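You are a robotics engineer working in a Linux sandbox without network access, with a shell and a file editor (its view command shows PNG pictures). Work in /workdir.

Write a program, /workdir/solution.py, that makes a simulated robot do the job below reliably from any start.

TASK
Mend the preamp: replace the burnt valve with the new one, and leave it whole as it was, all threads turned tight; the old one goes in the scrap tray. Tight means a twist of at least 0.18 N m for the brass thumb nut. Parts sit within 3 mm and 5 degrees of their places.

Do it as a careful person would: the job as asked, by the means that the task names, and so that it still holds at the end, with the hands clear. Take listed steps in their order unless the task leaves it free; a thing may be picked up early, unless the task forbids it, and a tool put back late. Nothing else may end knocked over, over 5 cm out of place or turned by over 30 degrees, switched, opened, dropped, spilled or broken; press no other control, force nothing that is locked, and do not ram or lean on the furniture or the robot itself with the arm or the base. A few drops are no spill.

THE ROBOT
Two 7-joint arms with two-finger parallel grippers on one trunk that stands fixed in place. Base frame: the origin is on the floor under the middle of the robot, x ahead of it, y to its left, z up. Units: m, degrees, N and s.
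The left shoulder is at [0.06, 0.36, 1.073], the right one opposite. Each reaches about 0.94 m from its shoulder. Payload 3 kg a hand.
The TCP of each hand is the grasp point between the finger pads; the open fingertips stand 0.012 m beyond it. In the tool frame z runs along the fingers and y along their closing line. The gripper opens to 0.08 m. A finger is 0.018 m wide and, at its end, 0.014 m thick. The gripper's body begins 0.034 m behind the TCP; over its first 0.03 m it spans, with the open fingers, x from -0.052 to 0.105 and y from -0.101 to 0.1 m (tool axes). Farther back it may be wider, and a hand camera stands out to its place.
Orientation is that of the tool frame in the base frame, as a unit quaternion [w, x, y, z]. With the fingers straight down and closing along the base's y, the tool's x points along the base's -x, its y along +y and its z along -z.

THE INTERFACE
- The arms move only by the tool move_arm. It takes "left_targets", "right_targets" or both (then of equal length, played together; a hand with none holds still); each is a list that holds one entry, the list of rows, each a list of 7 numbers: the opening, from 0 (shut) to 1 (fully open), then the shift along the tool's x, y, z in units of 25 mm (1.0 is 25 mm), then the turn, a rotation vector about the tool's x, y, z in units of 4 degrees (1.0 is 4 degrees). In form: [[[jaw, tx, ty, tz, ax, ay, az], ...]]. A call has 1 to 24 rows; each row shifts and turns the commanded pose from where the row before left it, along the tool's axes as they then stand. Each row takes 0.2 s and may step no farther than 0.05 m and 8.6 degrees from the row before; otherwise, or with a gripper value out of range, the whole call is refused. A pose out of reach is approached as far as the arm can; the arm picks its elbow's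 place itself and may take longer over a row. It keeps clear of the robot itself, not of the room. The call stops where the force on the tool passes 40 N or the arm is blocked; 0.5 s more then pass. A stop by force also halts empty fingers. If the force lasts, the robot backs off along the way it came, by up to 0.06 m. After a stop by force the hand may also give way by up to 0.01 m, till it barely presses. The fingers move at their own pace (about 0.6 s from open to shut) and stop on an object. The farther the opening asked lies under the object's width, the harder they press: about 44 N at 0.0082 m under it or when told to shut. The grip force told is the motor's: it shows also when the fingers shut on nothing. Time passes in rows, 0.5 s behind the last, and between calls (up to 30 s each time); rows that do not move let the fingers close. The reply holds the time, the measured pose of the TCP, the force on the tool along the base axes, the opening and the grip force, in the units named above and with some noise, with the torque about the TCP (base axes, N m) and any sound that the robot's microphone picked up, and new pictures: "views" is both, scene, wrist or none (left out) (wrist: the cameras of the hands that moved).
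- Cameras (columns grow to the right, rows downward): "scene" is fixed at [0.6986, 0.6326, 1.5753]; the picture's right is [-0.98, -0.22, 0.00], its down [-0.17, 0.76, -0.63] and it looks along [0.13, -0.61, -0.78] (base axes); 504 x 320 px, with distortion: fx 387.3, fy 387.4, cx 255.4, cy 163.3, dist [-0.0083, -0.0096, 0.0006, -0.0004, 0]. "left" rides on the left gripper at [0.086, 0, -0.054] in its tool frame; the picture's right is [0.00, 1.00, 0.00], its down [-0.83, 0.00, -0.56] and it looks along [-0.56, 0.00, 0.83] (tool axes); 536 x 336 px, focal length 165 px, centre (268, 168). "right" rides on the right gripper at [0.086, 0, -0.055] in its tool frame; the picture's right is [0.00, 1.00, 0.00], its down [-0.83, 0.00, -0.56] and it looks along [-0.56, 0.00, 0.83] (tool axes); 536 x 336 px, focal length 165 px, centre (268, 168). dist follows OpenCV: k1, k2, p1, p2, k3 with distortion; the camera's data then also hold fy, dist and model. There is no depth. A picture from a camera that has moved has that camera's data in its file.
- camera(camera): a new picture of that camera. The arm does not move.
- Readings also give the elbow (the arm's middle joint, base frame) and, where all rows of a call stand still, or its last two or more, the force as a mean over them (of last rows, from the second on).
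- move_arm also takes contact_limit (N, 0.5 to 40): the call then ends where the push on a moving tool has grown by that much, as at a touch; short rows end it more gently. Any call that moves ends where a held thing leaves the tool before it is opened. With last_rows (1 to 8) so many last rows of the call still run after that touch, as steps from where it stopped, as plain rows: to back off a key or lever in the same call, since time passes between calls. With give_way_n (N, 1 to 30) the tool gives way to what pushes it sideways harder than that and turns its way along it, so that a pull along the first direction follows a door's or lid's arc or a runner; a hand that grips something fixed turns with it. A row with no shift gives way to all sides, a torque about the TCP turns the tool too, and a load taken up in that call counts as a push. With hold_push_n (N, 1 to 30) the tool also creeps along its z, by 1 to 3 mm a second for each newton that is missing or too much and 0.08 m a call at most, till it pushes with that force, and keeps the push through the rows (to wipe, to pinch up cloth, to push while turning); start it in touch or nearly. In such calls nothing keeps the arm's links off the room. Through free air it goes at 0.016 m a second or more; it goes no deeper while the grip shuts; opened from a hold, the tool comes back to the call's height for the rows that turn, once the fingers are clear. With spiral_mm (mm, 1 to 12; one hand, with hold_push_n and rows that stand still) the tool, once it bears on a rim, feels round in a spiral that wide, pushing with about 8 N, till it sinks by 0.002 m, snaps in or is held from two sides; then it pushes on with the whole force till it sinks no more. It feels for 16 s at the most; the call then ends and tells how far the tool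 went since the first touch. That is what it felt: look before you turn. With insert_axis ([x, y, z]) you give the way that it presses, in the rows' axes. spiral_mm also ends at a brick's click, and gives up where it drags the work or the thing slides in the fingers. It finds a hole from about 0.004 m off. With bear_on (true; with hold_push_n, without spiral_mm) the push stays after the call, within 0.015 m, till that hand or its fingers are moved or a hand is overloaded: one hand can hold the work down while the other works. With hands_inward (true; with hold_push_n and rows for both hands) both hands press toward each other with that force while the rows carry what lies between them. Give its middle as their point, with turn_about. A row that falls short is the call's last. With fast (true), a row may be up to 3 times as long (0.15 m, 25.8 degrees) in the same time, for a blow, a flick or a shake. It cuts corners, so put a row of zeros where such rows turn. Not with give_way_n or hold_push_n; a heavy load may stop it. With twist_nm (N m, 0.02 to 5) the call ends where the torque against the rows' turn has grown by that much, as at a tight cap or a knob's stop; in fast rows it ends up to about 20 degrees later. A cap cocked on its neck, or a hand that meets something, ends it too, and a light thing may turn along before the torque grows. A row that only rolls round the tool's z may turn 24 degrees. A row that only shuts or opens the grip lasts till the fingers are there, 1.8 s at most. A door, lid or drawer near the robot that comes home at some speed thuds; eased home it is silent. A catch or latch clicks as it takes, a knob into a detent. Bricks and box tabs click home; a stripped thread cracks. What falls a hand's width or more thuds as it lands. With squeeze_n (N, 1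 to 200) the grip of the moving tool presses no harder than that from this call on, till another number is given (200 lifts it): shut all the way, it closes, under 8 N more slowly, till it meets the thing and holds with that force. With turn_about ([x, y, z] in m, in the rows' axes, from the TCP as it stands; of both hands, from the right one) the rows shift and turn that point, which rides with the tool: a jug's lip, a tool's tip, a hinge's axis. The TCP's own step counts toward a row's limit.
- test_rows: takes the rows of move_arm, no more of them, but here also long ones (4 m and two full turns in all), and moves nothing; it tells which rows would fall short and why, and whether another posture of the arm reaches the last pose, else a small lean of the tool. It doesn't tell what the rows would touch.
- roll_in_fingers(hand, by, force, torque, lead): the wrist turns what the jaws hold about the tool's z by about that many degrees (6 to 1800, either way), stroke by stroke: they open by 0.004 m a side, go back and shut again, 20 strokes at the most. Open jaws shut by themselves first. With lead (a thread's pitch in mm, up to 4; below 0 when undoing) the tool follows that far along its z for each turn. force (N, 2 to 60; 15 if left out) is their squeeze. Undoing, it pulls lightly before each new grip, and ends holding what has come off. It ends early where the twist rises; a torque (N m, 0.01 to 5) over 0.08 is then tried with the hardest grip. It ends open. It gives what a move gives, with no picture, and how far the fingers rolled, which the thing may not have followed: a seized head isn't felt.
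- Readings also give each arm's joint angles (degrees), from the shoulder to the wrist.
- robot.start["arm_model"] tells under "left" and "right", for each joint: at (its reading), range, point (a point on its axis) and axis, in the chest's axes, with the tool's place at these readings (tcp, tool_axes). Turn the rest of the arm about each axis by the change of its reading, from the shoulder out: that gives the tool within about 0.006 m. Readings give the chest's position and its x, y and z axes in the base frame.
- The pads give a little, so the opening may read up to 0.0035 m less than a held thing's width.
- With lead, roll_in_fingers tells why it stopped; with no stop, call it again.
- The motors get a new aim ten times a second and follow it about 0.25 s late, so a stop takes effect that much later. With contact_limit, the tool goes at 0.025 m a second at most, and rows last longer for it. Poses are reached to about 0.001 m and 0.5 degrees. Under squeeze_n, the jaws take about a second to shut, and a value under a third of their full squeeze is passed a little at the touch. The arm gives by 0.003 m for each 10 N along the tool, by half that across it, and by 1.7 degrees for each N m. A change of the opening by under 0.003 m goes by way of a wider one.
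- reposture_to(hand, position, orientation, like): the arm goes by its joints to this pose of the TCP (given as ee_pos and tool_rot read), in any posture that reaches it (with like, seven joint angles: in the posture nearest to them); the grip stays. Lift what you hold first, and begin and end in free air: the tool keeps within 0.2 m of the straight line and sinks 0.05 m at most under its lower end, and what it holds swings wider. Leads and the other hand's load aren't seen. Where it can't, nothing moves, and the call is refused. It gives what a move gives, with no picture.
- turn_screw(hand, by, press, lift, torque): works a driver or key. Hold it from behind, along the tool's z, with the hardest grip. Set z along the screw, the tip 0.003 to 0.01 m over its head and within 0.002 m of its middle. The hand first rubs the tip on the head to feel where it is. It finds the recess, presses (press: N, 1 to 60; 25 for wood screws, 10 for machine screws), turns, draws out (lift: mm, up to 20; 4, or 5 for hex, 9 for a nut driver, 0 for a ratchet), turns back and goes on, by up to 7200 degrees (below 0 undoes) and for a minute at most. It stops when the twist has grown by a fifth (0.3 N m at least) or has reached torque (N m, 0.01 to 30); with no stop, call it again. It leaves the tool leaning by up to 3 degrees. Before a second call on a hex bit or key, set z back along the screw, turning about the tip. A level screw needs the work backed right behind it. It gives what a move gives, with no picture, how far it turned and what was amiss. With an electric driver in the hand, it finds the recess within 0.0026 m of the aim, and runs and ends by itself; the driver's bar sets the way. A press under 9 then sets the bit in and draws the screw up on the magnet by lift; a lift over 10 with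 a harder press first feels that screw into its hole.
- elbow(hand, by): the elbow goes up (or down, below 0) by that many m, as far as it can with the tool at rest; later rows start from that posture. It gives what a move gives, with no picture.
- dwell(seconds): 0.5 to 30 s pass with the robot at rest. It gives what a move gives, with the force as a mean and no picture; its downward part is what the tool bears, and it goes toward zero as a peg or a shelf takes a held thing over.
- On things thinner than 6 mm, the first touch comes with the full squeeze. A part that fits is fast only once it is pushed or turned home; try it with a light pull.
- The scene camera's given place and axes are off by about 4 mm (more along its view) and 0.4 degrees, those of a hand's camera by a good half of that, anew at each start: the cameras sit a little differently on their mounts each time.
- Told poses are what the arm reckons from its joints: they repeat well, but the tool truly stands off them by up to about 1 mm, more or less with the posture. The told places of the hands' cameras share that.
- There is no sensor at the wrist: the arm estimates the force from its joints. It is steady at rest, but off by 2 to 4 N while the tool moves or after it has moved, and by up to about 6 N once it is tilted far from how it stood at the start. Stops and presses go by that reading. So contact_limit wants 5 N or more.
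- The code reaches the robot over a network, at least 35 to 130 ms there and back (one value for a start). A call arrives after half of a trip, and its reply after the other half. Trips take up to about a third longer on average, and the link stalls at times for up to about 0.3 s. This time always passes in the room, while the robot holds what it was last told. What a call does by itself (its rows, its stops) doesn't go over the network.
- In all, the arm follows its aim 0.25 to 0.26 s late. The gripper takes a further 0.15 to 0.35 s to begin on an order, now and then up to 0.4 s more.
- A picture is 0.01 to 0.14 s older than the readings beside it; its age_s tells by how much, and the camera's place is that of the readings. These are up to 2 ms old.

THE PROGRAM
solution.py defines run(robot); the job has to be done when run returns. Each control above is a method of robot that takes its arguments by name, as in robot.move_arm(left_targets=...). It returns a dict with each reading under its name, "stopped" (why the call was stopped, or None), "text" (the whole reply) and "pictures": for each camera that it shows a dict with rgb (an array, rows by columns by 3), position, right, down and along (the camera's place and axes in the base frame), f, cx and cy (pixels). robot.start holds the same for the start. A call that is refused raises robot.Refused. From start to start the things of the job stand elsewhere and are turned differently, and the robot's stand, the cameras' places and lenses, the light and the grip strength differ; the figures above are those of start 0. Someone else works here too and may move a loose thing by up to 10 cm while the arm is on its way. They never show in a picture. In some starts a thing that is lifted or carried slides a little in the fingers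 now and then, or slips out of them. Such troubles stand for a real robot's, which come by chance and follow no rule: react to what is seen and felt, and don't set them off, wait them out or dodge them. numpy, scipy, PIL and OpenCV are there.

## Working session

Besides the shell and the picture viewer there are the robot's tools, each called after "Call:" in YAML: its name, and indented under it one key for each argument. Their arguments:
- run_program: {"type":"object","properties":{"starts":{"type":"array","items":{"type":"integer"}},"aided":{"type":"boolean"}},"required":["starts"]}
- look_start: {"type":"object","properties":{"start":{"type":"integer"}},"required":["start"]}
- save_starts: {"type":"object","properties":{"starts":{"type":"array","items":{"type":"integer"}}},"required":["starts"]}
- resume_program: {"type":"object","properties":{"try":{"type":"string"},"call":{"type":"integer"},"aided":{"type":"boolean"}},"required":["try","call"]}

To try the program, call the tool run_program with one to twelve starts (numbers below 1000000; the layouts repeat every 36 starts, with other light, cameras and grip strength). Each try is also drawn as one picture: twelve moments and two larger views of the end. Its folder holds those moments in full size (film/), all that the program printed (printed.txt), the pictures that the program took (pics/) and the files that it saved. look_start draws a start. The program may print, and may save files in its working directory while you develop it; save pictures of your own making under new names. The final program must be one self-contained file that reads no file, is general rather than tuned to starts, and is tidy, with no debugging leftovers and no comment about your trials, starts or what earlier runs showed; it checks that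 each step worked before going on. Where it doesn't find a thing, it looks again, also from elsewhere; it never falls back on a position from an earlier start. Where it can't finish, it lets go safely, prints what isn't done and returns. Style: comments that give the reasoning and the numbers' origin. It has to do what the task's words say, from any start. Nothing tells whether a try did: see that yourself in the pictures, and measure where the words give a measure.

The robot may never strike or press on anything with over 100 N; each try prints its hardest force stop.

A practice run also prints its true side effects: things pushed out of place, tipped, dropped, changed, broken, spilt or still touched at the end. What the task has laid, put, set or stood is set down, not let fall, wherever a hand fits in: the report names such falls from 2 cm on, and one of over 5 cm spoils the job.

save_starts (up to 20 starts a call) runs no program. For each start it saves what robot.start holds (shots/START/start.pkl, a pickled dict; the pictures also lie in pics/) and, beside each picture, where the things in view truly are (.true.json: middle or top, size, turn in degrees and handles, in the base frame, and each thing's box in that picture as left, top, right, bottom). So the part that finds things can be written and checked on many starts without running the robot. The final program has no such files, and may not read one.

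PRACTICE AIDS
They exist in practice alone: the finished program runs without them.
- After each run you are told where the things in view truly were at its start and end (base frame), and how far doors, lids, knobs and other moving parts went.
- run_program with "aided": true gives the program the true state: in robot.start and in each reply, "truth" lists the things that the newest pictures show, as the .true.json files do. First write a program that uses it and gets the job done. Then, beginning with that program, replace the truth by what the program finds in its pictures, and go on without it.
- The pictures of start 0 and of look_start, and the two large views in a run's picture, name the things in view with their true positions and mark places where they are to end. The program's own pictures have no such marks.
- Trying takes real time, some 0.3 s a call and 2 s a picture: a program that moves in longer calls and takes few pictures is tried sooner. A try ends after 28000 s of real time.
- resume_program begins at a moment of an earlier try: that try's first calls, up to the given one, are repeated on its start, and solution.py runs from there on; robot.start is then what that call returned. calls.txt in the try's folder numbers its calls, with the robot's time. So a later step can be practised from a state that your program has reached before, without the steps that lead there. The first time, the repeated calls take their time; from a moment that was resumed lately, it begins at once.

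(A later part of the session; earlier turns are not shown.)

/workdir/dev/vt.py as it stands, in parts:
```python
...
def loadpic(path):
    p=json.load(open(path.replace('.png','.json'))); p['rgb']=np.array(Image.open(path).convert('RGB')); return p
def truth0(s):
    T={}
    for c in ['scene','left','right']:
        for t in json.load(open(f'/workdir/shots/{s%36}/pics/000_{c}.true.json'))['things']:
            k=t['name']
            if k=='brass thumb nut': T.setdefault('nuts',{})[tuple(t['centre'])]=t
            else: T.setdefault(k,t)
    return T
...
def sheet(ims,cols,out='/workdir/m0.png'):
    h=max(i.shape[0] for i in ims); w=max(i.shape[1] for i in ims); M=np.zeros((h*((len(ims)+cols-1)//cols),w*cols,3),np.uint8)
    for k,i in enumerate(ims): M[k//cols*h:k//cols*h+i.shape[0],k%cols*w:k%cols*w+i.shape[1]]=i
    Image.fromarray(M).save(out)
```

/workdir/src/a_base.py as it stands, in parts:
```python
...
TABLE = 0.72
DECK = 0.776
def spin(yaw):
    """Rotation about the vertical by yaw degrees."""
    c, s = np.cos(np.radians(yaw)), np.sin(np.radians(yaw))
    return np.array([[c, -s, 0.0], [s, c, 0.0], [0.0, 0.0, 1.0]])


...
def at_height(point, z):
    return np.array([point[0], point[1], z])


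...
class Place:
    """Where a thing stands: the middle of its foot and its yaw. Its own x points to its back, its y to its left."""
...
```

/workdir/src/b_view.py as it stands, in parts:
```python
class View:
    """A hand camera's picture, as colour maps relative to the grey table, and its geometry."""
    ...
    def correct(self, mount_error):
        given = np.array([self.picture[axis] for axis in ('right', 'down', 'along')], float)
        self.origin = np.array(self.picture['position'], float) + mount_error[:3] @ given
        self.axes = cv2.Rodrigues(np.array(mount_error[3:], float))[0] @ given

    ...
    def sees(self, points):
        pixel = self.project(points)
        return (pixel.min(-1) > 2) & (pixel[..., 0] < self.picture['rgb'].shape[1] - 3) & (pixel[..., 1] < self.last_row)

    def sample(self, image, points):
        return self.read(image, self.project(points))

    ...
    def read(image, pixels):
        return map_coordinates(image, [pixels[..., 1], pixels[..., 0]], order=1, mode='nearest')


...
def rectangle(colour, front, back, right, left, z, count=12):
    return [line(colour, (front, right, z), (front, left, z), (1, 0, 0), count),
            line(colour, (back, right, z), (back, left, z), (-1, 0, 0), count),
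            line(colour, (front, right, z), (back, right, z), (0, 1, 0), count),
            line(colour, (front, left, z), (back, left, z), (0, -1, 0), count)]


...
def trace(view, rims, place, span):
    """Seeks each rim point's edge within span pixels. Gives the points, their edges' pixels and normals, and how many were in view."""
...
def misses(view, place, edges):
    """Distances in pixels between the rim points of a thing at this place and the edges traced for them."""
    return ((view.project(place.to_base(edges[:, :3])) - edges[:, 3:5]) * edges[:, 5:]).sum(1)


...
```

```bash
cd /workdir && cat shots/0/pics/000_left.true.json | head -c 3500; echo; cat dev/mont.py dev/lib2.py dev/e7.py; python dev/mont.py runs/020_start0/pics/0{04,06,09,11,13,16,19,21}_left.png runs/020_start0/pics/02{5,7}_right.png
```

```text
{"time_s": 0.0, "things": [{"name": "preamp", "centre": [0.81, 0.107, 0.777], "size": [0.25, 0.15, 0.114], "yaw": -98.0, "tilt": 0, "foot_top_z": [0.72, 0.834], "box": [116, 155, 220, 222]}, {"name": "valve cage", "centre": [0.78, 0.131, 0.811], "size": [0.164, 0.052, 0.07], "yaw": -98.0, "tilt": 0, "foot_top_z": [0.776, 0.846], "box": [143, 175, 207, 210]}, {"name": "new valve", "centre": [0.815, 0.333, 0.75], "size": [0.022, 0.022, 0.05], "yaw": -100.0, "tilt": 0, "foot_top_z": [0.725, 0.775], "box": [247, 181, 255, 194]}, {"name": "valve shield can", "centre": [0.78, 0.131, 0.807], "size": [0.033, 0.033, 0.058], "yaw": -98.0, "tilt": 0, "foot_top_z": [0.778, 0.836], "box": [163, 179, 181, 194]}, {"name": "brass thumb nut", "centre": [0.789, 0.197, 0.787], "size": [0.026, 0.026, 0.016], "yaw": -98.0, "tilt": 0, "foot_top_z": [0.779, 0.795], "box": [193, 184, 204, 194]}, {"name": "brass thumb nut", "centre": [0.77, 0.066, 0.787], "size": [0.026, 0.026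, 0.016], "yaw": -98.0, "tilt": 0, "foot_top_z": [0.779, 0.795], "box": [142, 179, 154, 188]}, {"name": "scrap tray", "top": [0.801, -0.172, 0.724], "size": [0.124, 0.094], "yaw": -99.0}, {"name": "spare valve tray", "centre": [0.815, 0.333, 0.729], "size": [0.1, 0.1, 0.019], "yaw": -100.0, "tilt": 0, "foot_top_z": [0.72, 0.739], "box": [234, 166, 270, 196]}, {"name": "preamp gain knob", "centre": [0.73, 0.126, 0.747], "handles": [[0.729, 0.126, 0.747]], "moves": "turns", "axis": [0.99, -0.14, 0.0], "pivot": [0.737, 0.125, 0.747], "now": 47.0, "shut_open": [0.0, 300.0], "box": [169, 158, 178, 167]}]}
import sys
from PIL import Image
import numpy as np
# mont.py out cols scale rot files...
out,cols,scale,rot=sys.argv[1],int(sys.argv[2]),float(sys.argv[3]),int(sys.argv[4])
ims=[Image.open(f).convert('RGB') for f in sys.argv[5:]]
ims=[i.rotate(rot,expand=True).resize((int(i.width*scale),int(i.height*scale)),Image.LANCZOS) for i in ims]
w=max(i.width for i in ims);h=max(i.height for i in ims)
M=Image.new('RGB',(w*cols,h*((len(ims)+cols-1)//cols)))
for k,i in enumerate(ims): M.paste(i,(k%cols*w,k//cols*h))
M.save(out)
import numpy as np, cv2
from scipy.spatial.transform import Rotation as Rot
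np.set_printoptions(suppress=True,linewidth=200)
def quat_to_R(q): return Rot.from_quat([q[1],q[2],q[3],q[0]]).as_matrix()
def R_to_quat(R):
    x,y,z,w=Rot.from_matrix(R).as_quat(); return [float(w),float(x),float(y),float(z)]
DOWN=np.diag([-1.,1.,-1.]); UP=np.array([0,0,1.])
def Rz(d): return Rot.from_euler('z',d,degrees=True).as_matrix()
def Ry(d): return Rot.from_euler('y',d,degrees=True).as_matrix()
def leanR(az,lean=0,camup=False):
    R=Rz(az)@Ry(-lean)@DOWN
    return R@Rz(180) if camup else R
def hd(a): return np.array([np.cos(np.radians(a)),np.sin(np.radians(a)),0])
class Hand:
    def __init__(s,robot,side):
        s.robot=robot; s.side=side; s.take(robot.start); s.jaw=s.gap if robot.start[side+'_gripper_force']<3 else 0; s.sync(); s.model=robot.start.get('arm_model',{}).get(side)
    def sync(s): s.ap=s.p.copy(); s.aR=s.R.copy()
    def take(s,r):
        k=s.side+'_'; s.r=r; s.p=np.array(r[k+'ee_pos']); s.R=quat_to_R(r[k+'tool_rot']); s.F=np.array(r.get(k+'mean force',r[k+'force'])); s.T=np.array(r[k+'torque']); s.gap=r[k+'finger_gap']; s.q=np.array(r[k+'joint angles']); return r
    def play(s,way,**kw):
        for i in range(0,len(way),24):
            rows=[]
            for jaw,p,R in way[i:i+24]:
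                rows.append([float(np.clip(jaw/0.08,0,1))]+np.round(s.aR.T@(p-s.ap)/0.025,9).tolist()+np.round(np.degrees(Rot.from_matrix(s.aR.T@R).as_rotvec())/4,9).tolist())
                s.ap,s.aR,s.jaw=np.array(p,float),R,jaw
            r=s.take(s.robot.move_arm(**{s.side+'_targets':[rows]},**kw))
            if r['stopped'] or 'hold_push_n' in kw or 'give_way_n' in kw or np.linalg.norm(s.p-s.ap)>0.006: s.sync()
            if r['stopped']: break
        return r
    def line(s,p,R=None,step=0.04,ang=7.5,jaw=None):
        R=s.aR if R is None else R; jaw=s.jaw if jaw is None else jaw; p=np.array(p,float)
        w=Rot.from_matrix(s.aR.T@R).as_rotvec()
        n=max(1,int(np.ceil(max(np.linalg.norm(p-s.ap)/step,np.degrees(np.linalg.norm(w))/ang)-1e-6)))
        return [(jaw,s.ap+(p-s.ap)*i/n,s.aR@Rot.from_rotvec(w*i/n).as_matrix()) for i in range(1,n+1)]
    def go(s,p,R=None,step=0.04,ang=7.5,jaw=None,tag='go',**kw):
        R=s.aR if R is None else R
        r=s.play(s.line(p,R,step,ang,jaw),**kw); s.st(tag,np.array(p),R); return r
    def grip(s,jaw,tag='grip',**kw):
        r=s.play([(jaw,s.ap,s.aR)],**kw); s.st(tag); return r
    def dwell(s,t=0.5,tag='dwell'): s.take(s.robot.dwell(seconds=t)); s.st(tag)
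    def st(s,tag,p=None,R=None):
        if not tag: return
        p=s.ap if p is None else p; R=s.aR if R is None else R; r=s.r
        ex={k:v for k,v in r.items() if not k.startswith(('left','right','chest')) and k not in('text','truth','pictures','t','stopped')}
        print(tag,'t',r['t'],s.p,'e',np.round((s.p-p)*1000,1),np.round(np.degrees(Rot.from_matrix(s.R@R.T).as_rotvec()),1),'F',s.F.round(1),'T',s.T,'gap',s.gap,r[s.side+'_gripper_force'],(r['stopped'] or '')[:70],{k:v for k,v in ex.items() if not k.startswith('stopped')} or '')
    def look(s): return s.robot.camera(camera=s.side)['pictures'][s.side]
    def tr(s,*names):
        r=s.robot.camera(camera=s.side)
        print('   TRUE',[(t['name'][-9:],t.get('centre'),t.get('yaw'),t.get('tilt')) for t in r['truth'] if any(t['name'].endswith(n) for n in names)]); return r
    def fk(s,q):
        m=s.model; R=np.eye(3); t=np.array(s.r['chest position']); ax=[];pt=[]
        for i in range(7):
            a=np.array(m['axis'][i]);a=a/np.linalg.norm(a); p=np.array(m['point'][i])
            ax.append(R@a); pt.append(R@p+t)
            Ri=cv2.Rodrigues(a*np.radians(q[i]-m['at'][i]))[0]
            t=t+R@(p-Ri@p); R=R@Ri
        P=R@np.array(m['tcp'])+t; ax=np.array(ax)
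        return P,R@np.array(m['tool_axes']).T,np.r_[np.cross(ax,P-np.array(pt)).T,0.2*ax.T]
    def ik(s,p,R,q0,it=30,margin=8):
        q=np.array(q0,float); rg=np.array(s.model['range'])
        for _ in range(it):
            P,Rt,J=s.fk(q); e=np.r_[p-P,0.2*cv2.Rodrigues(R@Rt.T)[0].ravel()]
            if np.linalg.norm(e)<2e-4: return q
            dq=np.degrees(J.T@np.linalg.solve(J@J.T+1e-5*np.eye(6),e)); dq*=min(1,20/abs(dq).max())
            q=np.clip(q+dq,rg[:,0]+margin,rg[:,1]-margin)
    def posture(s,poses):
        best=None; sg=1 if s.side=='right' else -1
        for j3 in (-30,0,30):
          for j5,j7 in ((-90,-100),(-45,-140),(0,-180),(45,100),(90,80)):
            q=[20,60,j3,75,j5,15,j7]; Q=[]
            for p,R in poses:
                q=s.ik(p,R,q)
                if q is None: break
                Q.append(q)
            else:
                c=np.linalg.norm(np.diff(Q,axis=0),axis=1).sum()
                if best is None or c<best[0]: best=(c,Q)
        return best
    def repose(s,p,R,like=None):
        kw={} if like is None else dict(like=[float(v) for v in like])
        s.take(s.robot.reposture_to(hand=s.side,position=[float(v) for v in p],orientation=R_to_quat(R),**kw)); s.ap,s.aR=np.array(p,float),R; s.st('repose'); print('   q',s.q)
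def things(r,name): return [t for t in r['truth'] if t['name']==name and 'centre' in t]
def nutyaw(H,n):
    r=H.robot.camera(camera='left'); t=min(things(r,'brass thumb nut'),key=lambda t:np.linalg.norm(np.array(t['centre'])[:2]-n[:2])); return t['yaw'],t['centre']
def run(robot):
    H=Hand(robot,'left')
    nuts=sorted([np.array(t['centre']) for t in things(robot.start,'brass thumb nut')],key=lambda c:-c[1])
    yaw=things(robot.start,'preamp')[0]['yaw']
    for k,n in enumerate(nuts):
        c=np.array([n[0],n[1],0.803]); mid=yaw+180*k
        a0,a1=mid-30,mid+30
        H.go(c+0.08*UP,leanR(0),jaw=0.034); H.go(c+0.08*UP,leanR(a0),ang=8); 
        if k:
            print(H.q); 
            q=H.q[6]; a1=min(a1,a0+119-q+10); print('window',a1-a0)
            H.go(c+0.08*UP,leanR(a1),ang=8); print(H.q); H.go(c+0.08*UP,leanR(a0),ang=8); print(H.q)
        H.go(c+0.02*UP); H.go(c,step=0.006); H.look()
        for a in (a1,a0,a1,a0):
            H.go(c,leanR(a),tag=''); p0=H.p.copy(); H.grip(0.022); d=H.p-p0; d[2]=0
            y=H.aR[:,1]; c=c+y*((H.p-H.ap)@y); H.grip(0.033,tag='')
        print('centre',c,H.q)
        H.go(c,leanR(a0),tag=''); H.grip(0); H.go(c,leanR(a1),ang=4); print(H.q)
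        tot=a1-a0; y0,_=nutyaw(H,n); print(y0-yaw)
        def stroke(ang,h1,h2,op,cl):
            m=int(np.ceil((a1-a0)/ang)); A=np.linspace(a0,a1,m+1)
            return [(op,c,leanR(a1))]+[(op,c,leanR(a)) for a in A[-2::-1]]+[(cl,c,leanR(a0))]*(1+h2)+[(cl,c,leanR(a)) for a in A[1:]]+[(cl,c,leanR(a1))]*h1
        if k==0:
          for v in ((21,0,0,.033,.021),(21,1,0,.033,.021),(21,0,1,.033,.021),(21,1,1,.033,.021),(21,1,0,.030,.021),(21,0,0,.030,0),(21,1,0,.030,0),(21,2,0,.030,0.018)):
            t0=H.r['t']; H.play(stroke(*v)+stroke(*v)); y1,_=nutyaw(H,n); d=(y1-y0)%360; y0=y1; tot+=d
            H.st(f'{v} got {d} in {H.r["t"]-t0:.1f}')
        v=(21,1,0,.031,.02); i=0
        while tot<360*6.3:
            t0=H.r['t']; H.play(stroke(*v)+stroke(*v)); i+=1
            e=H.p-H.ap; e[2]=0; c=c+0.3*e
            if i%2==0:
                y1,cc=nutyaw(H,n); d=(y1-y0)%360; y0=y1; tot+=d
                H.st(f'{i} tot {tot} got {d} in {H.r["t"]-t0:.1f} {cc}')
                if i%6==0: print(H.q)
                if d<20: return
        H.go(c+0.003*UP); H.go(c+0.08*UP); H.tr('nut','preamp')
        spot=np.array([0.66,0.27+0.13*k,0.7385])
        H.go(spot+0.145*UP,leanR(0),ang=8); H.go(spot+0.01*UP); H.go(spot-0.003*UP,step=0.002,contact_limit=5); H.grip(0.04); H.go(spot+0.145*UP); H.tr('nut')Traceback (most recent call last):
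  File "/workdir/dev/mont.py", line 5, in <module>
    out,cols,scale,rot=sys.argv[1],int(sys.argv[2]),float(sys.argv[3]),int(sys.argv[4])
                                   ~~~^^^^^^^^^^^^^
ValueError: invalid literal for int() with base 10: 'runs/020_start0/pics/006_left.png'
```

View /workdir/start0/pics/000_scene.png

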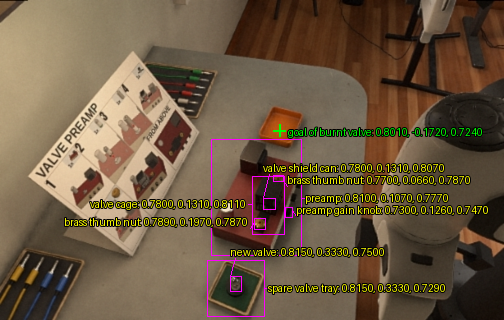

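```bash
cd /workdir && python dev/mont.py m0.png 3 1.2 180 runs/020_start0/pics/0{04,06,09,11,13,16,19,21}_left.png runs/020_start0/pics/02{5,7}_right.png; cat runs/020_start0/pics/009_left.json; tail -n 30 runs/020_start0/printed.txt
```

```text
{"position": [0.6947, 0.1426, 0.996], "right": [0.144, 0.9896, -0.0008], "down": [0.8193, -0.1187, 0.561], "along": [0.5551, -0.0814, -0.8279], "f": 165.1, "cx": 268.0, "cy": 168.0, "age_s": 0.124}0.87 207
```

View /workdir/m0.png

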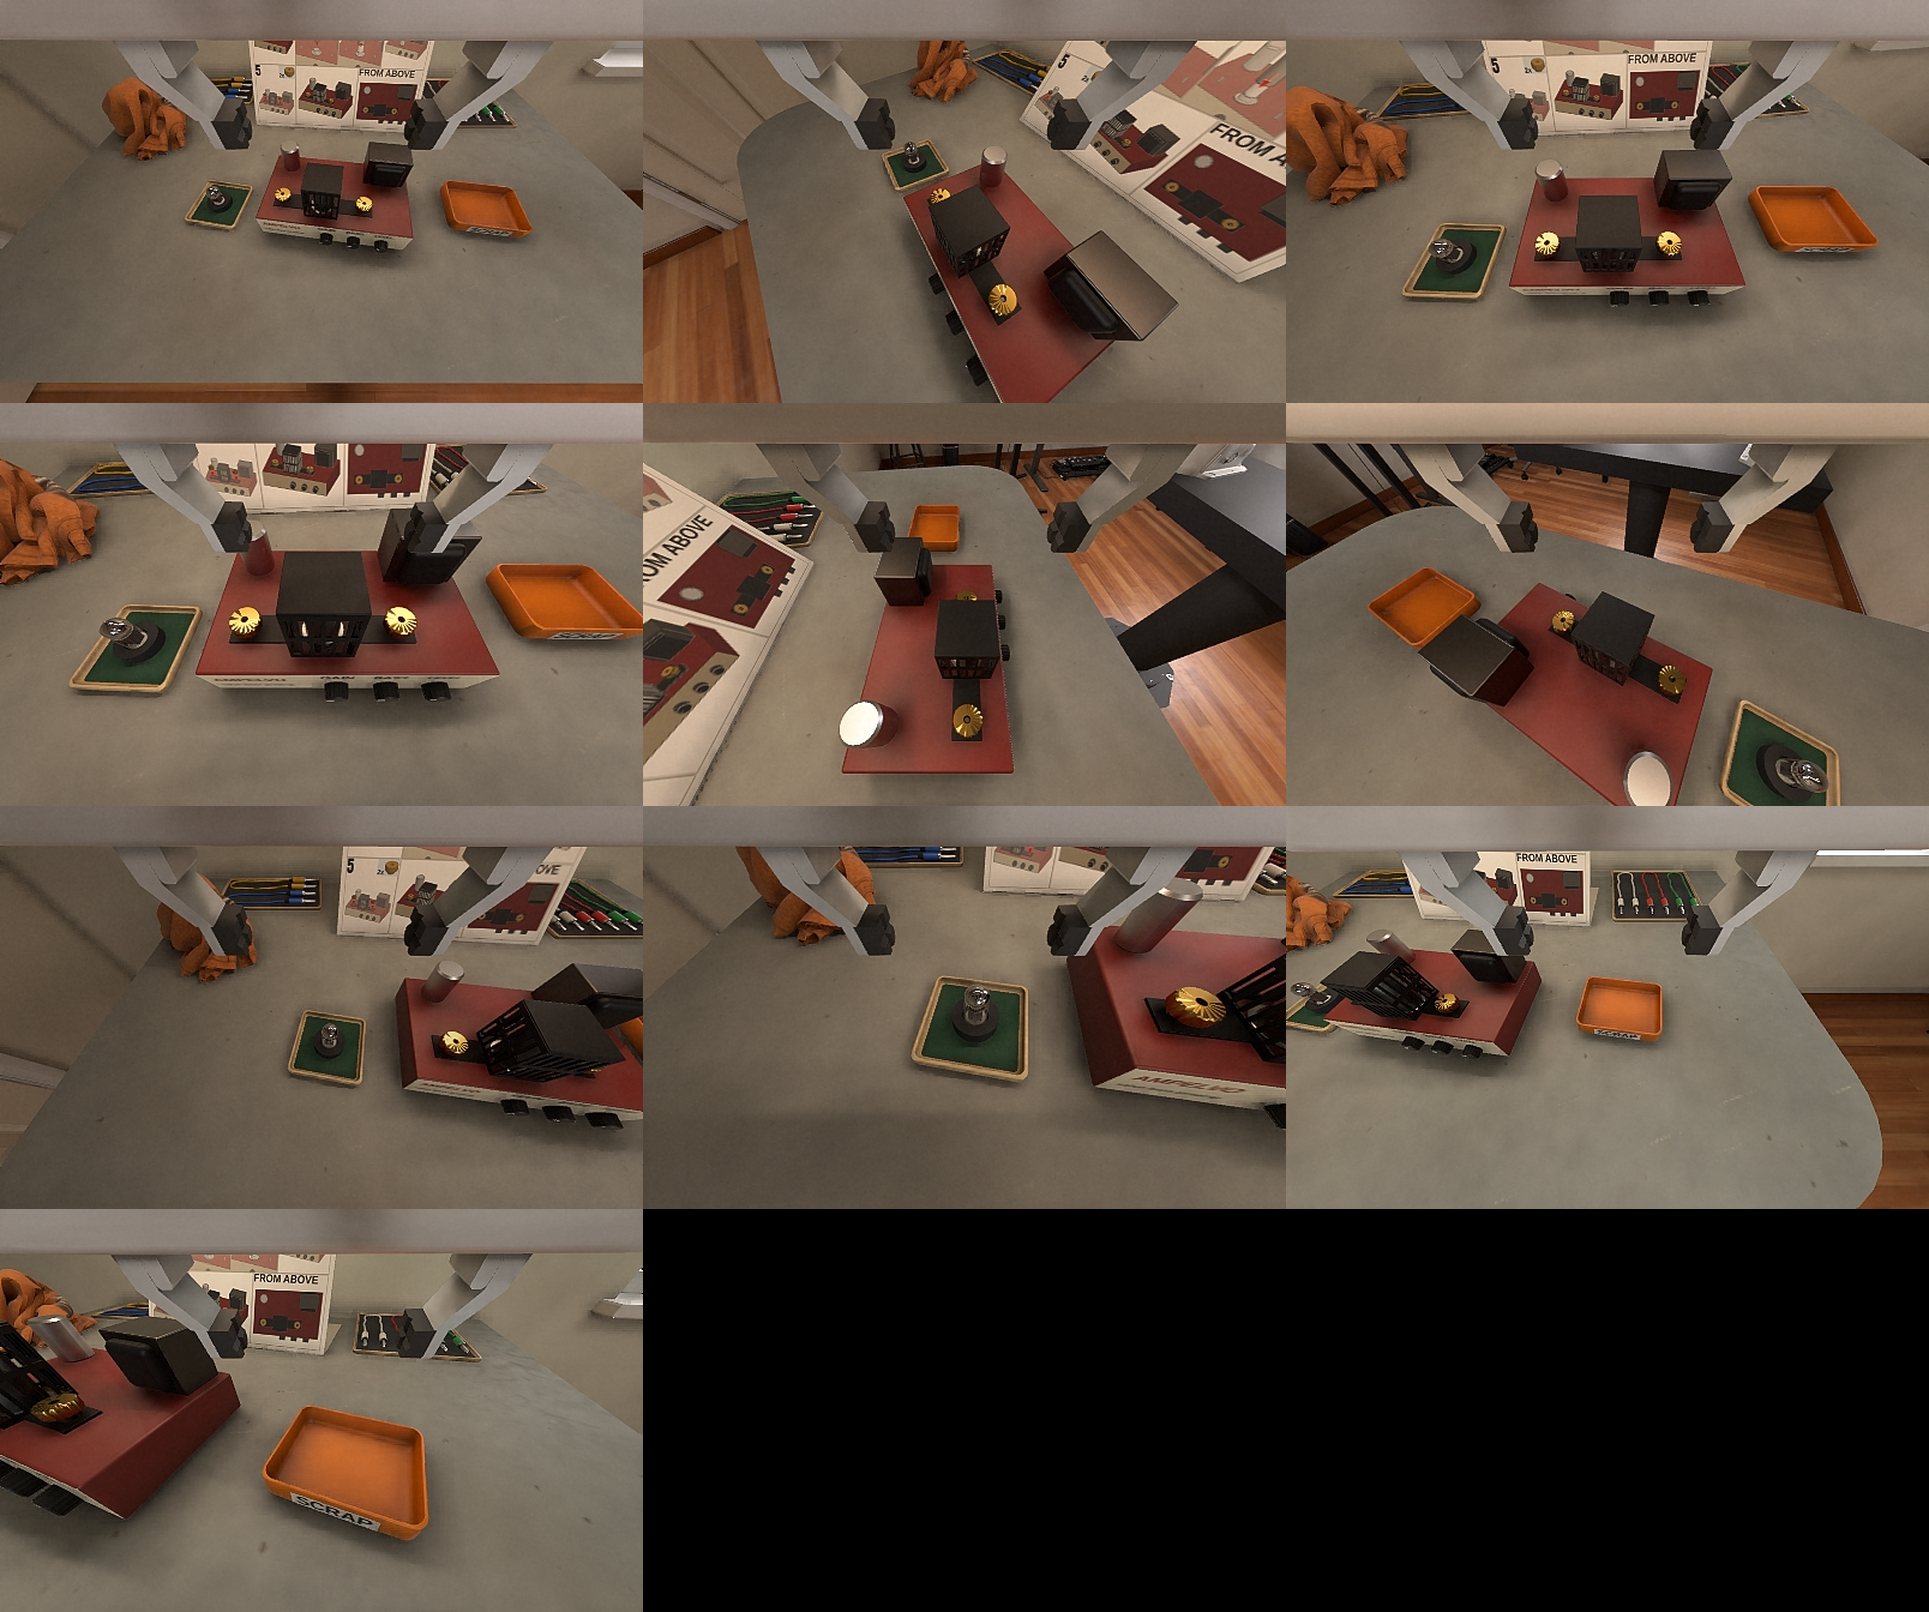

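```bash
cd /workdir && cat > dev/cal1.py <<'EOF'
exec(open('/workdir/src/a_base.py').read()+open('/workdir/src/b_view.py').read()); from vt import *
def tplace(s):
    T=truth0(s); n=np.array(sorted(T['nuts'],key=lambda c:-c[1])); yaw=T['preamp']['yaw']+90
    pre=np.array(T['preamp']['centre'])-spin(yaw)@[0.033,-0.02,0]
    return Place(at_height((n[0]+n[1]+np.array(T['valve cage']['centre'])+pre)/4,DECK),yaw)
def mk(path,err=np.zeros(6)):
    v=View(loadpic(path),207,err); return v
if __name__=='__main__':
  for s in (0,12,15,16):
    f=sorted(glob.glob(f'runs/020_start{s}/pics/*_left.png'))[2:7]
    V=[mk(p) for p in f]; T=tplace(s)
    for mode in ('fixed','dims','z'):
        x=np.zeros(14); pl=Place(T.point+[0.002,0.001,0],T.yaw+1)
        def rims(x): d=x[9:13]/1000*(mode=='dims'); return rectangle('red',-0.042+d[0],0.108+d[1],-0.145+d[2],0.105+d[3],0,40)
        def app(x):
            for v in V: v.correct(np.r_[x[:3]/1000,np.radians(x[3:6])])
            return Place(pl.point+[x[6]/1000,x[7]/1000,x[13]/1000*(mode=='z')],pl.yaw+x[8])
        for span in (6,3,2):
            P=app(x); R0=rims(x); E=[[trace(v,[r],P,span)[0] for r in R0] for v in V]; x0=x.copy()
            def res(x):
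                P=app(x); out=[]
                for v,Ev in zip(V,E):
                    for k,e in enumerate(Ev):
                        e=e.copy(); e[:,k//2]+=(x[9+k]-x0[9+k])/1000*(mode=='dims'); out.append(misses(v,P,e))
                return np.concatenate(out+[x[:3]/2*.5,x[3:6]/.25*.5,x[9:]*0.05])
            fit=least_squares(res,x,loss='cauchy',f_scale=0.5); x=fit.x
        P=app(x); print(s,mode,'mount',x[:6].round(2),'err',((P.point-T.point)*1000).round(1),round(P.yaw-T.yaw,2),'dims',x[9:13].round(2),'n',len(fit.fun),'mad',np.median(abs(fit.fun)).round(2))
        if mode=='fixed':
            for v,Ev in zip(V,E): print('    ',[ (len(e),round(float(np.median(misses(v,P,e))),2)) if len(e) else None for e in Ev])
EOF
python dev/cal1.py
```

```text
0 fixed mount [ 3.75  1.92 -0.77  0.39  0.1   0.03] err [2.1 0.7 0. ] -0.15 dims [0. 0. 0. 0.] n 608 mad 0.25
     [(37, -0.27), (25, -0.49), (23, -0.01), (36, 0.01)]
     [(40, -0.01), (32, -0.26), (31, 0.0), (40, -0.0)]
     [(40, 0.02), None, (31, 0.5), (38, 0.0)]
     [(28, -0.23), (23, -0.27), (26, 0.12), (40, 0.51)]
     [(27, -0.22), (25, -0.53), (22, -0.01), (33, -0.46)]
0 dims mount [3.81 2.75 2.05 0.12 0.15 0.05] err [1.3 0.9 0. ] -0.14 dims [ 1.75 -1.07  1.33 -1.38] n 604 mad 0.22
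0 z mount [ 3.76  1.43 -0.06  0.39  0.11  0.03] err [ 2.1  0.7 -0.9] -0.15 dims [0. 0. 0. 0.] n 608 mad 0.25
12 fixed mount [ 0.18 -0.85 -3.91  0.33 -0.06 -0.05] err [ 1.1 -0.4  0. ] -0.5 dims [0. 0. 0. 0.] n 605 mad 0.26
     [(37, -0.5), (25, -0.76), (21, 0.03), (37, -0.0)]
     [(40, -0.25), (28, -0.38), (32, 0.0), (40, -0.0)]
     [(40, 0.03), None, (29, 0.75), (38, 0.25)]
     [(27, -0.25), (25, -0.51), (25, 0.26), (40, 0.74)]
     [(26, -0.23), (27, -0.77), (21, 0.01), (36, -0.24)]
12 dims mount [ 0.49  0.15  0.24 -0.02  0.01 -0.01] err [ 0.7 -1.9  0. ] -0.57 dims [ 1.3  -2.68  3.73 -0.16] n 609 mad 0.24
12 z mount [ 0.18 -3.06 -0.69  0.34 -0.06 -0.05] err [ 1.1 -0.4 -3.9] -0.5 dims [0. 0. 0. 0.] n 605 mad 0.26
15 fixed mount [-0.4  -3.3  -3.59  0.38  0.23  0.08] err [1.3 0.1 0. ] -0.39 dims [0. 0. 0. 0.] n 607 mad 0.26
     [(37, -0.5), (25, -0.49), (23, 0.31), (36, -0.24)]
     [(40, -0.23), (29, -0.75), (30, 0.54), (40, -0.0)]
     [(40, 0.01), None, (29, 1.3), (37, 0.25)]
     [(27, -0.47), (26, -0.27), (24, 0.51), (40, 0.25)]
     [(27, -0.21), (28, -0.4), (21, 0.02), (37, -0.21)]
15 dims mount [ 0.46 -2.33  0.42  0.03  0.42  0.11] err [ 1.1 -0.8  0. ] -0.48 dims [ 1.36 -2.17  2.87 -0.86] n 601 mad 0.24
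15 z mount [-0.43  0.18 -8.77  0.38  0.22  0.08] err [1.3 0.1 6.2] -0.39 dims [0. 0. 0. 0.] n 608 mad 0.26
16 fixed mount [ 0.99 -1.18  1.66  0.67  0.03  0.7 ] err [0.5 0.2 0. ] 0.51 dims [0. 0. 0. 0.] n 587 mad 0.32
     [(37, -0.5), (25, -0.47), (20, 0.29), (37, 0.02)]
     [(40, -0.75), (30, -0.48), (22, 0.94), (40, 0.24)]
     [(40, -0.01), None, (23, 1.08), (37, 0.25)]
     [(27, -0.44), (26, -0.53), (26, 0.41), (40, 0.72)]
     [(26, -0.18), (26, -0.57), (20, 0.01), (34, -0.22)]
16 dims mount [1.48 0.25 2.61 0.36 0.31 0.16] err [0.3 0.3 0. ] -0.1 dims [ 1.   -0.84 -0.05 -0.33] n 594 mad 0.24
16 z mount [ 1.01 -0.28  0.31  0.68  0.03  0.72] err [0.5 0.2 1.6] 0.53 dims [0. 0. 0. 0.] n 587 mad 0.32
```

```bash
cd /workdir && cat > dev/cal2.py <<'EOF'
exec(open('/workdir/dev/cal1.py').read().split("if __name__")[0])
s=int(sys.argv[1]); f=sorted(glob.glob(f'runs/020_start{s}/pics/*_left.png'))[2:7]
T=tplace(s); ims=[]
for p in (f[1],f[3]):
    v=mk(p); im=v.picture['rgb'][:215,130:410]
    ims.append(cv2.resize(im,None,fx=3.4,fy=3.4,interpolation=cv2.INTER_NEAREST)[::-1,::-1])
    m=np.clip(v.maps['red'][:215,130:410]*128,0,255).astype(np.uint8); ims.append(cv2.resize(np.dstack([m]*3),None,fx=3.4,fy=3.4,interpolation=cv2.INTER_NEAREST)[::-1,::-1])
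sheet(ims,2)
EOF
python dev/cal2.py 15
```

```text
(no output)
```

View /workdir/m0.png

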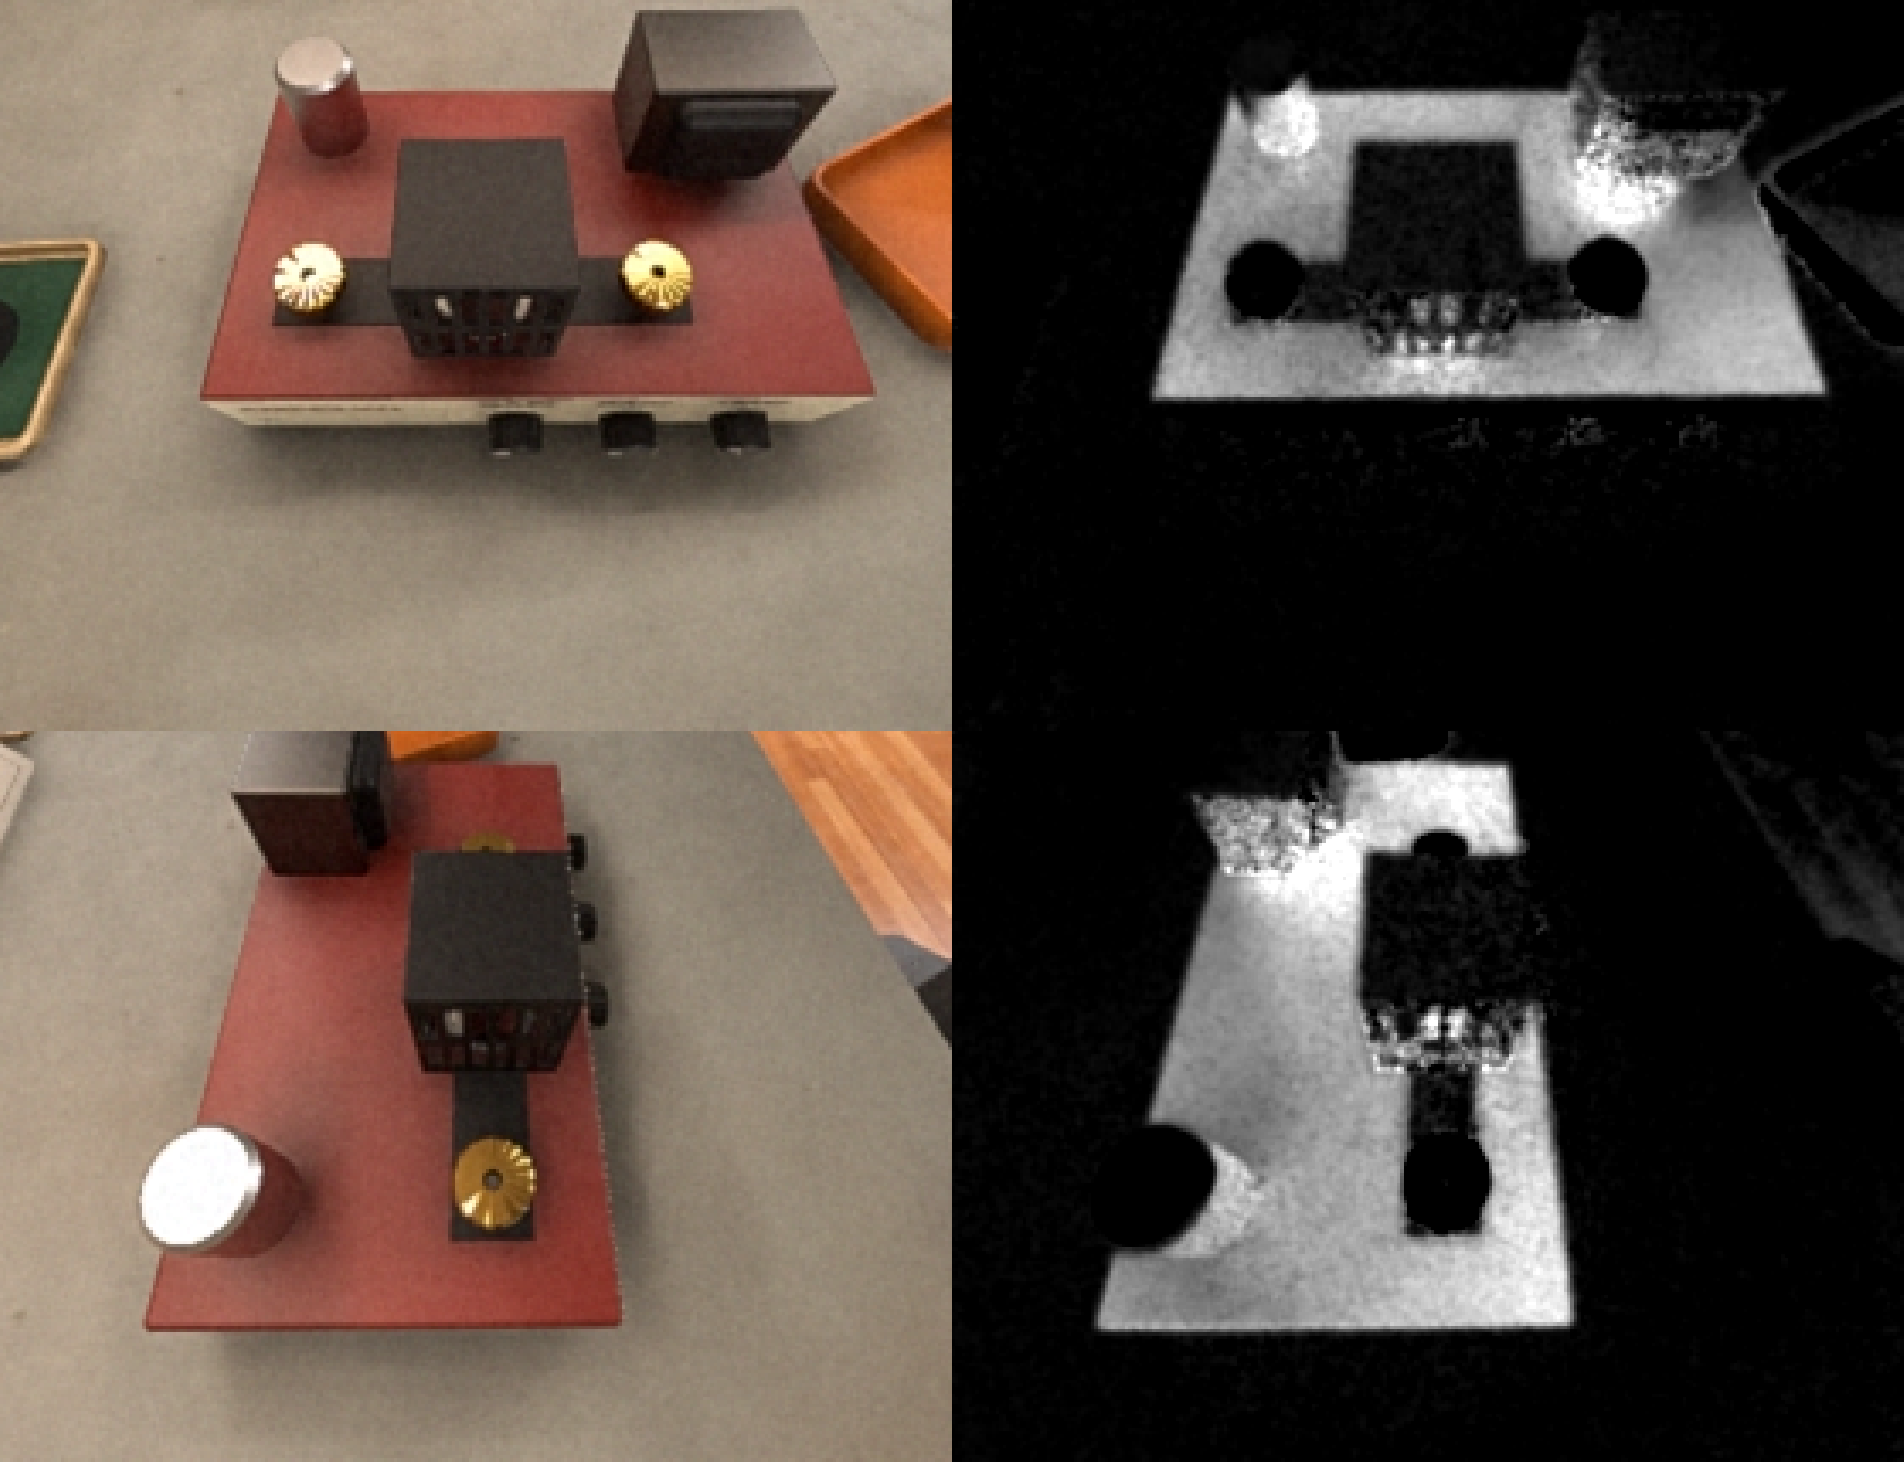

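```bash
cd /workdir && cat > dev/cal3.py <<'EOF'
exec(open('/workdir/dev/cal1.py').read().split("if __name__")[0])
S=(0,12,15,16); D={}
for s in S:
    f=sorted(glob.glob(f'runs/020_start{s}/pics/*_left.png'))[2:7]
    D[s]=([mk(p) for p in f],tplace(s))
    for v in D[s][0]: v.p0=dict(v.picture)
names='front back right left zf zb zr zl cx cy bias'.split()
def go(free,perf):
    G=len(names); x=np.zeros(G+10*len(S)); m=np.array([n in free for n in names],float)
    def rims(g):
        R=rectangle('red',-0.042+g[0]/1e3,0.108+g[1]/1e3,-0.145+g[2]/1e3,0.105+g[3]/1e3,0,40)
        for k,r in enumerate(R): r.points[:,2]+=g[4+(k if 'zb' in free else 0)]/1e3
        return R
    def app(s,g,y):
        V,T=D[s]
        for v in V:
            v.picture['cx']=v.p0['cx']+g[8]; v.picture['cy']=v.p0['cy']+g[9]; v.picture['f']=v.p0['f']*(1+perf*y[9]/100)
            v.correct(np.r_[y[:3]/1000,np.radians(y[3:6])])
        return Place(T.point+[y[6]/1000,y[7]/1000,0],T.yaw+y[8])
    for span in (6,3,2):
        g0=x[:G]*m; E={}
        for i,s in enumerate(S):
            P=app(s,g0,x[G+10*i:G+10*i+10]); E[s]=[[trace(v,[r],P,span)[0] for r in rims(g0)] for v in D[s][0]]
        def res(x):
            g=x[:G]*m; out=[x[:G]*0.05]; d=[a.points[0]-b.points[0] for a,b in zip(rims(g),rims(g0))]
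            for i,s in enumerate(S):
                y=x[G+10*i:G+10*i+10]; P=app(s,g,y)
                for v,Ev in zip(D[s][0],E[s]):
                    ee=[]
                    for k,e in enumerate(Ev):
                        e=e.copy(); e[:,k//2]+=d[k][k//2]; e[:,2]+=d[k][2]; ee.append(e)
                    r=misses(v,P,np.vstack(ee))-g[10]; out.append(np.sign(r)*np.sqrt(.25*np.log1p(r*r/.25)))
                out+=[y[:3]/2*.7,y[3:6]/.25*.7,y[6:8]/0.7*.7,y[8:]/.4*.7]
            return np.concatenate(out)
        fit=least_squares(res,x,max_nfev=8); x=fit.x
    print(free,perf,'cost',round(fit.cost,1),{n:round(float(v),2) for n,v in zip(names,x[:G]*m) if n in free})
    print(x[G:].reshape(-1,10).round(2))
go([],0); go(['front','back','right','left','zf'],0); go(['front','back','right','left','zf','cy','cx'],0); go(['front','back','right','left','zf','cy','cx','bias'],0); go(['front','back','right','left','zf','cy','cx','bias'],1); go(names,0)
EOF
time python dev/cal3.py
```

```text
[] 0 cost 174.1 {}
[[ 3.25  1.94 -0.81  0.38 -0.01  0.08  1.99  0.64 -0.04  0.  ]
 [ 0.06 -0.73 -3.87  0.31 -0.12  0.08  1.05 -0.44 -0.35  0.  ]
 [-0.84 -2.97 -3.5   0.29  0.1   0.16  1.35  0.08 -0.26  0.  ]
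 [ 0.88 -0.59  1.79  0.52  0.14  0.16  0.58  0.19 -0.04  0.  ]]
['front', 'back', 'right', 'left', 'zf'] 0 cost 116.8 {'front': 2.29, 'back': -0.71, 'right': 1.73, 'left': -0.88, 'zf': 0.84}
[[ 3.24  3.44  1.31  0.08  0.02  0.1   0.77  0.48 -0.03  0.  ]
 [ 0.16  0.5  -1.69  0.06 -0.1   0.11 -0.24 -0.33 -0.39 -0.  ]
 [-0.41 -1.56 -1.23  0.    0.19  0.24  0.17 -0.12 -0.25  0.  ]
 [ 1.42  0.53  3.93  0.31  0.27  0.23 -0.74 -0.05 -0.    0.  ]]
['front', 'back', 'right', 'left', 'zf', 'cy', 'cx'] 0 cost 113.4 {'front': 2.24, 'back': -0.66, 'right': 1.44, 'left': -0.75, 'zf': 0.58, 'cx': -0.74, 'cy': 0.08}
[[ 2.74  3.31  1.24  0.11  0.1   0.13  0.76  0.47 -0.   -0.  ]
 [-0.3   0.31 -1.77  0.1   0.01  0.15 -0.25 -0.33 -0.36  0.  ]
 [-0.95 -1.66 -1.32  0.03  0.28  0.27  0.16 -0.13 -0.22  0.  ]
 [ 0.81  0.45  3.86  0.33  0.33  0.25 -0.72 -0.03  0.02  0.  ]]
['front', 'back', 'right', 'left', 'zf', 'cy', 'cx', 'bias'] 0 cost 112.3 {'front': 1.16, 'back': 0.53, 'right': 0.18, 'left': 0.41, 'zf': 0.05, 'cx': -0.68, 'cy': -0.05, 'bias': -0.69}
[[ 2.88  3.29  1.22 -0.05  0.12  0.13  0.78  0.48  0.01 -0.  ]
 [-0.05  0.23 -1.82 -0.05  0.04  0.18 -0.25 -0.32 -0.35 -0.  ]
 [-0.88 -1.99 -1.47 -0.06  0.29  0.28  0.13 -0.13 -0.22 -0.  ]
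 [ 0.71  0.19  3.76  0.21  0.3   0.23 -0.71 -0.04  0.01  0.  ]]
['front', 'back', 'right', 'left', 'zf', 'cy', 'cx', 'bias'] 1 cost 111.7 {'front': 1.13, 'back': 0.58, 'right': 0.11, 'left': 0.46, 'zf': -0.17, 'cx': -0.7, 'cy': -0.05, 'bias': -0.71}
[[ 2.89  3.23  0.8  -0.06  0.12  0.13  0.79  0.48  0.02  0.28]
 [-0.03  0.22 -1.28 -0.07  0.05  0.18 -0.25 -0.34 -0.34 -0.22]
 [-0.85 -2.09 -1.74 -0.05  0.29  0.28  0.13 -0.12 -0.22  0.21]
 [ 0.81  0.14  3.76  0.2   0.33  0.24 -0.71 -0.03  0.02  0.06]]
['front', 'back', 'right', 'left', 'zf', 'zb', 'zr', 'zl', 'cx', 'cy', 'bias'] 0 cost 108.2 {'front': 1.15, 'back': 0.74, 'right': 0.43, 'left': 0.69, 'zf': 0.4, 'zb': -0.48, 'zr': 0.56, 'zl': -0.69, 'cx': -0.33, 'cy': -0.22, 'bias': -0.67}
[[ 2.97  3.38  1.14 -0.12  0.05  0.12  0.79  0.49 -0.01  0.  ]
 [-0.1   0.37 -1.87 -0.13 -0.04  0.14 -0.26 -0.31 -0.38  0.  ]
 [-0.86 -1.85 -1.35 -0.16  0.2   0.24  0.11 -0.15 -0.24  0.  ]
 [ 0.81  0.41  3.87  0.1   0.24  0.2  -0.68 -0.05 -0.01  0.  ]]
real	0m25.855s
user	0m31.132s
sys	0m0.213s
```

```bash
cd /workdir && cat > dev/cal4.py <<'EOF'
exec(open('/workdir/dev/cal3.py').read().split("go([],0)")[0])
for s in S:
    for v in D[s][0]:
        im=cv2.GaussianBlur(v.picture['rgb'].astype(np.float32),(0,0),0.6)
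        x, y = np.meshgrid(np.arange(0.56, 1.0, 0.005), np.arange(-0.45, 0.65, 0.005)); t=np.stack([x.ravel(), y.ravel(), np.full(x.size, TABLE)], 1); t=t[v.sees(t)]; t=t[v.sample(v.maps['colour'],t)<0.4]
        g=np.array([np.median(v.sample(im[...,k],t)) for k in range(3)]); n=im/g
        v.maps['red']=np.maximum(n[...,0]-n[...,1]-np.maximum(n[...,1]-n[...,2],0),0)/0.3
    print(g)
go([],0); go(['front'],0);  go(['front','back','right','left','zf','cy','cx','bias'],0)
EOF
time python dev/cal4.py
```

```text
[112.2033 100.312   85.2568]
[102.448   90.0511  77.0827]
[132.0683 120.6899 104.7577]
[134.0113 118.8324 103.8307]
[] 0 cost 109.2 {}
[[ 3.14  2.27 -0.54  0.27 -0.02  0.06  1.82  0.41 -0.01  0.  ]
 [ 0.25 -0.2  -2.82  0.1  -0.1   0.14  0.48 -0.35 -0.42  0.  ]
 [-0.95 -2.42 -3.04  0.12  0.1   0.16  1.14  0.03 -0.25  0.  ]
 [ 0.87 -0.13  2.44  0.36  0.16  0.14  0.11  0.15 -0.01  0.  ]]
['front'] 0 cost 91.3 {'front': 0.83}
[[ 3.14  2.91 -0.17  0.14 -0.01  0.07  1.33  0.43 -0.02 -0.  ]
 [ 0.07  0.35 -2.54 -0.01 -0.11  0.13  0.01 -0.28 -0.44  0.  ]
 [-1.09 -1.82 -2.73 -0.    0.09  0.16  0.67  0.05 -0.26  0.  ]
 [ 0.91  0.4   2.77  0.26  0.19  0.15 -0.39  0.13 -0.01  0.  ]]
['front', 'back', 'right', 'left', 'zf', 'cy', 'cx', 'bias'] 0 cost 86.9 {'front': 1.42, 'back': -0.31, 'right': 1.12, 'left': -0.59, 'zf': 0.51, 'cx': -0.56, 'cy': 0.29, 'bias': -0.11}
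[[ 3.04  3.02  1.11  0.17  0.12  0.13  0.88  0.32  0.02 -0.  ]
 [ 0.07  0.65 -1.24 -0.01  0.02  0.2  -0.38 -0.3  -0.4  -0.  ]
 [-1.09 -1.58 -1.43  0.01  0.23  0.23  0.26 -0.05 -0.23  0.  ]
 [ 0.72  0.67  4.    0.26  0.29  0.2  -0.81  0.01  0.03  0.  ]]
real	0m12.367s
user	0m16.175s
sys	0m0.174s
```

```bash
cd /workdir && for r in 009_start0 010_start0 011_start0 012_start0 013_start0 019_start0; do echo $r $(ls runs/$r/pics/*.png | xargs -n1 basename); done; python dev/mont.py m0.png 3 1.2 180 $(ls runs/011_start0/pics/*left.png | tail -n 8) $(ls runs/013_start0/pics/*left.png | tail -n 7)
```

```text
009_start0 000_left.png 000_right.png 000_scene.png 006_left.png 026_left.png 030_left.png 033_left.png 036_left.png 039_left.png 042_left.png 045_left.png 048_left.png 051_left.png 056_left.png 061_left.png 066_left.png 070_left.png 075_left.png 079_left.png 082_left.png 089_left.png 097_left.png 115_left.png 119_left.png 123_left.png 127_left.png 131_left.png 135_left.png 138_left.png 142_left.png 146_left.png 149_left.png 153_left.png 156_left.png 163_left.png
010_start0 165_left.png 167_left.png 173_left.png 175_left.png 176_scene.png 182_left.png 184_left.png 185_scene.png 187_left.png 191_left.png 193_left.png 195_left.png 197_left.png 199_left.png 201_left.png 203_left.png 205_left.png 207_left.png 208_scene.png
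011_start0 215_left.png 217_left.png 219_left.png 223_left.png 225_left.png 227_left.png 229_left.png 232_left.png 234_left.png 236_left.png 238_left.png 240_left.png 242_left.png 246_left.png 248_left.png 251_left.png 253_left.png 258_left.png 260_left.png 264_left.png 266_left.png 268_left.png 270_left.png 272_left.png 274_left.png
012_start0 278_left.png 317_left.png 320_left.png 322_left.png 324_left.png 326_left.png 328_left.png 331_left.png 333_left.png 335_left.png 337_left.png 339_left.png 342_left.png 349_left.png 351_left.png 384_left.png 387_left.png 389_left.png 391_left.png 393_left.png 395_left.png 397_left.png 399_left.png 401_left.png 403_left.png 405_left.png 408_left.png
013_start0 416_left.png 454_left.png 459_left.png 467_left.png 471_left.png 515_left.png
019_start0 268_left.png 274_left.png 279_left.png 284_left.png 296_left.png 302_left.png 307_left.png 312_left.png 323_left.png 329_left.png 334_left.png 340_left.png
```

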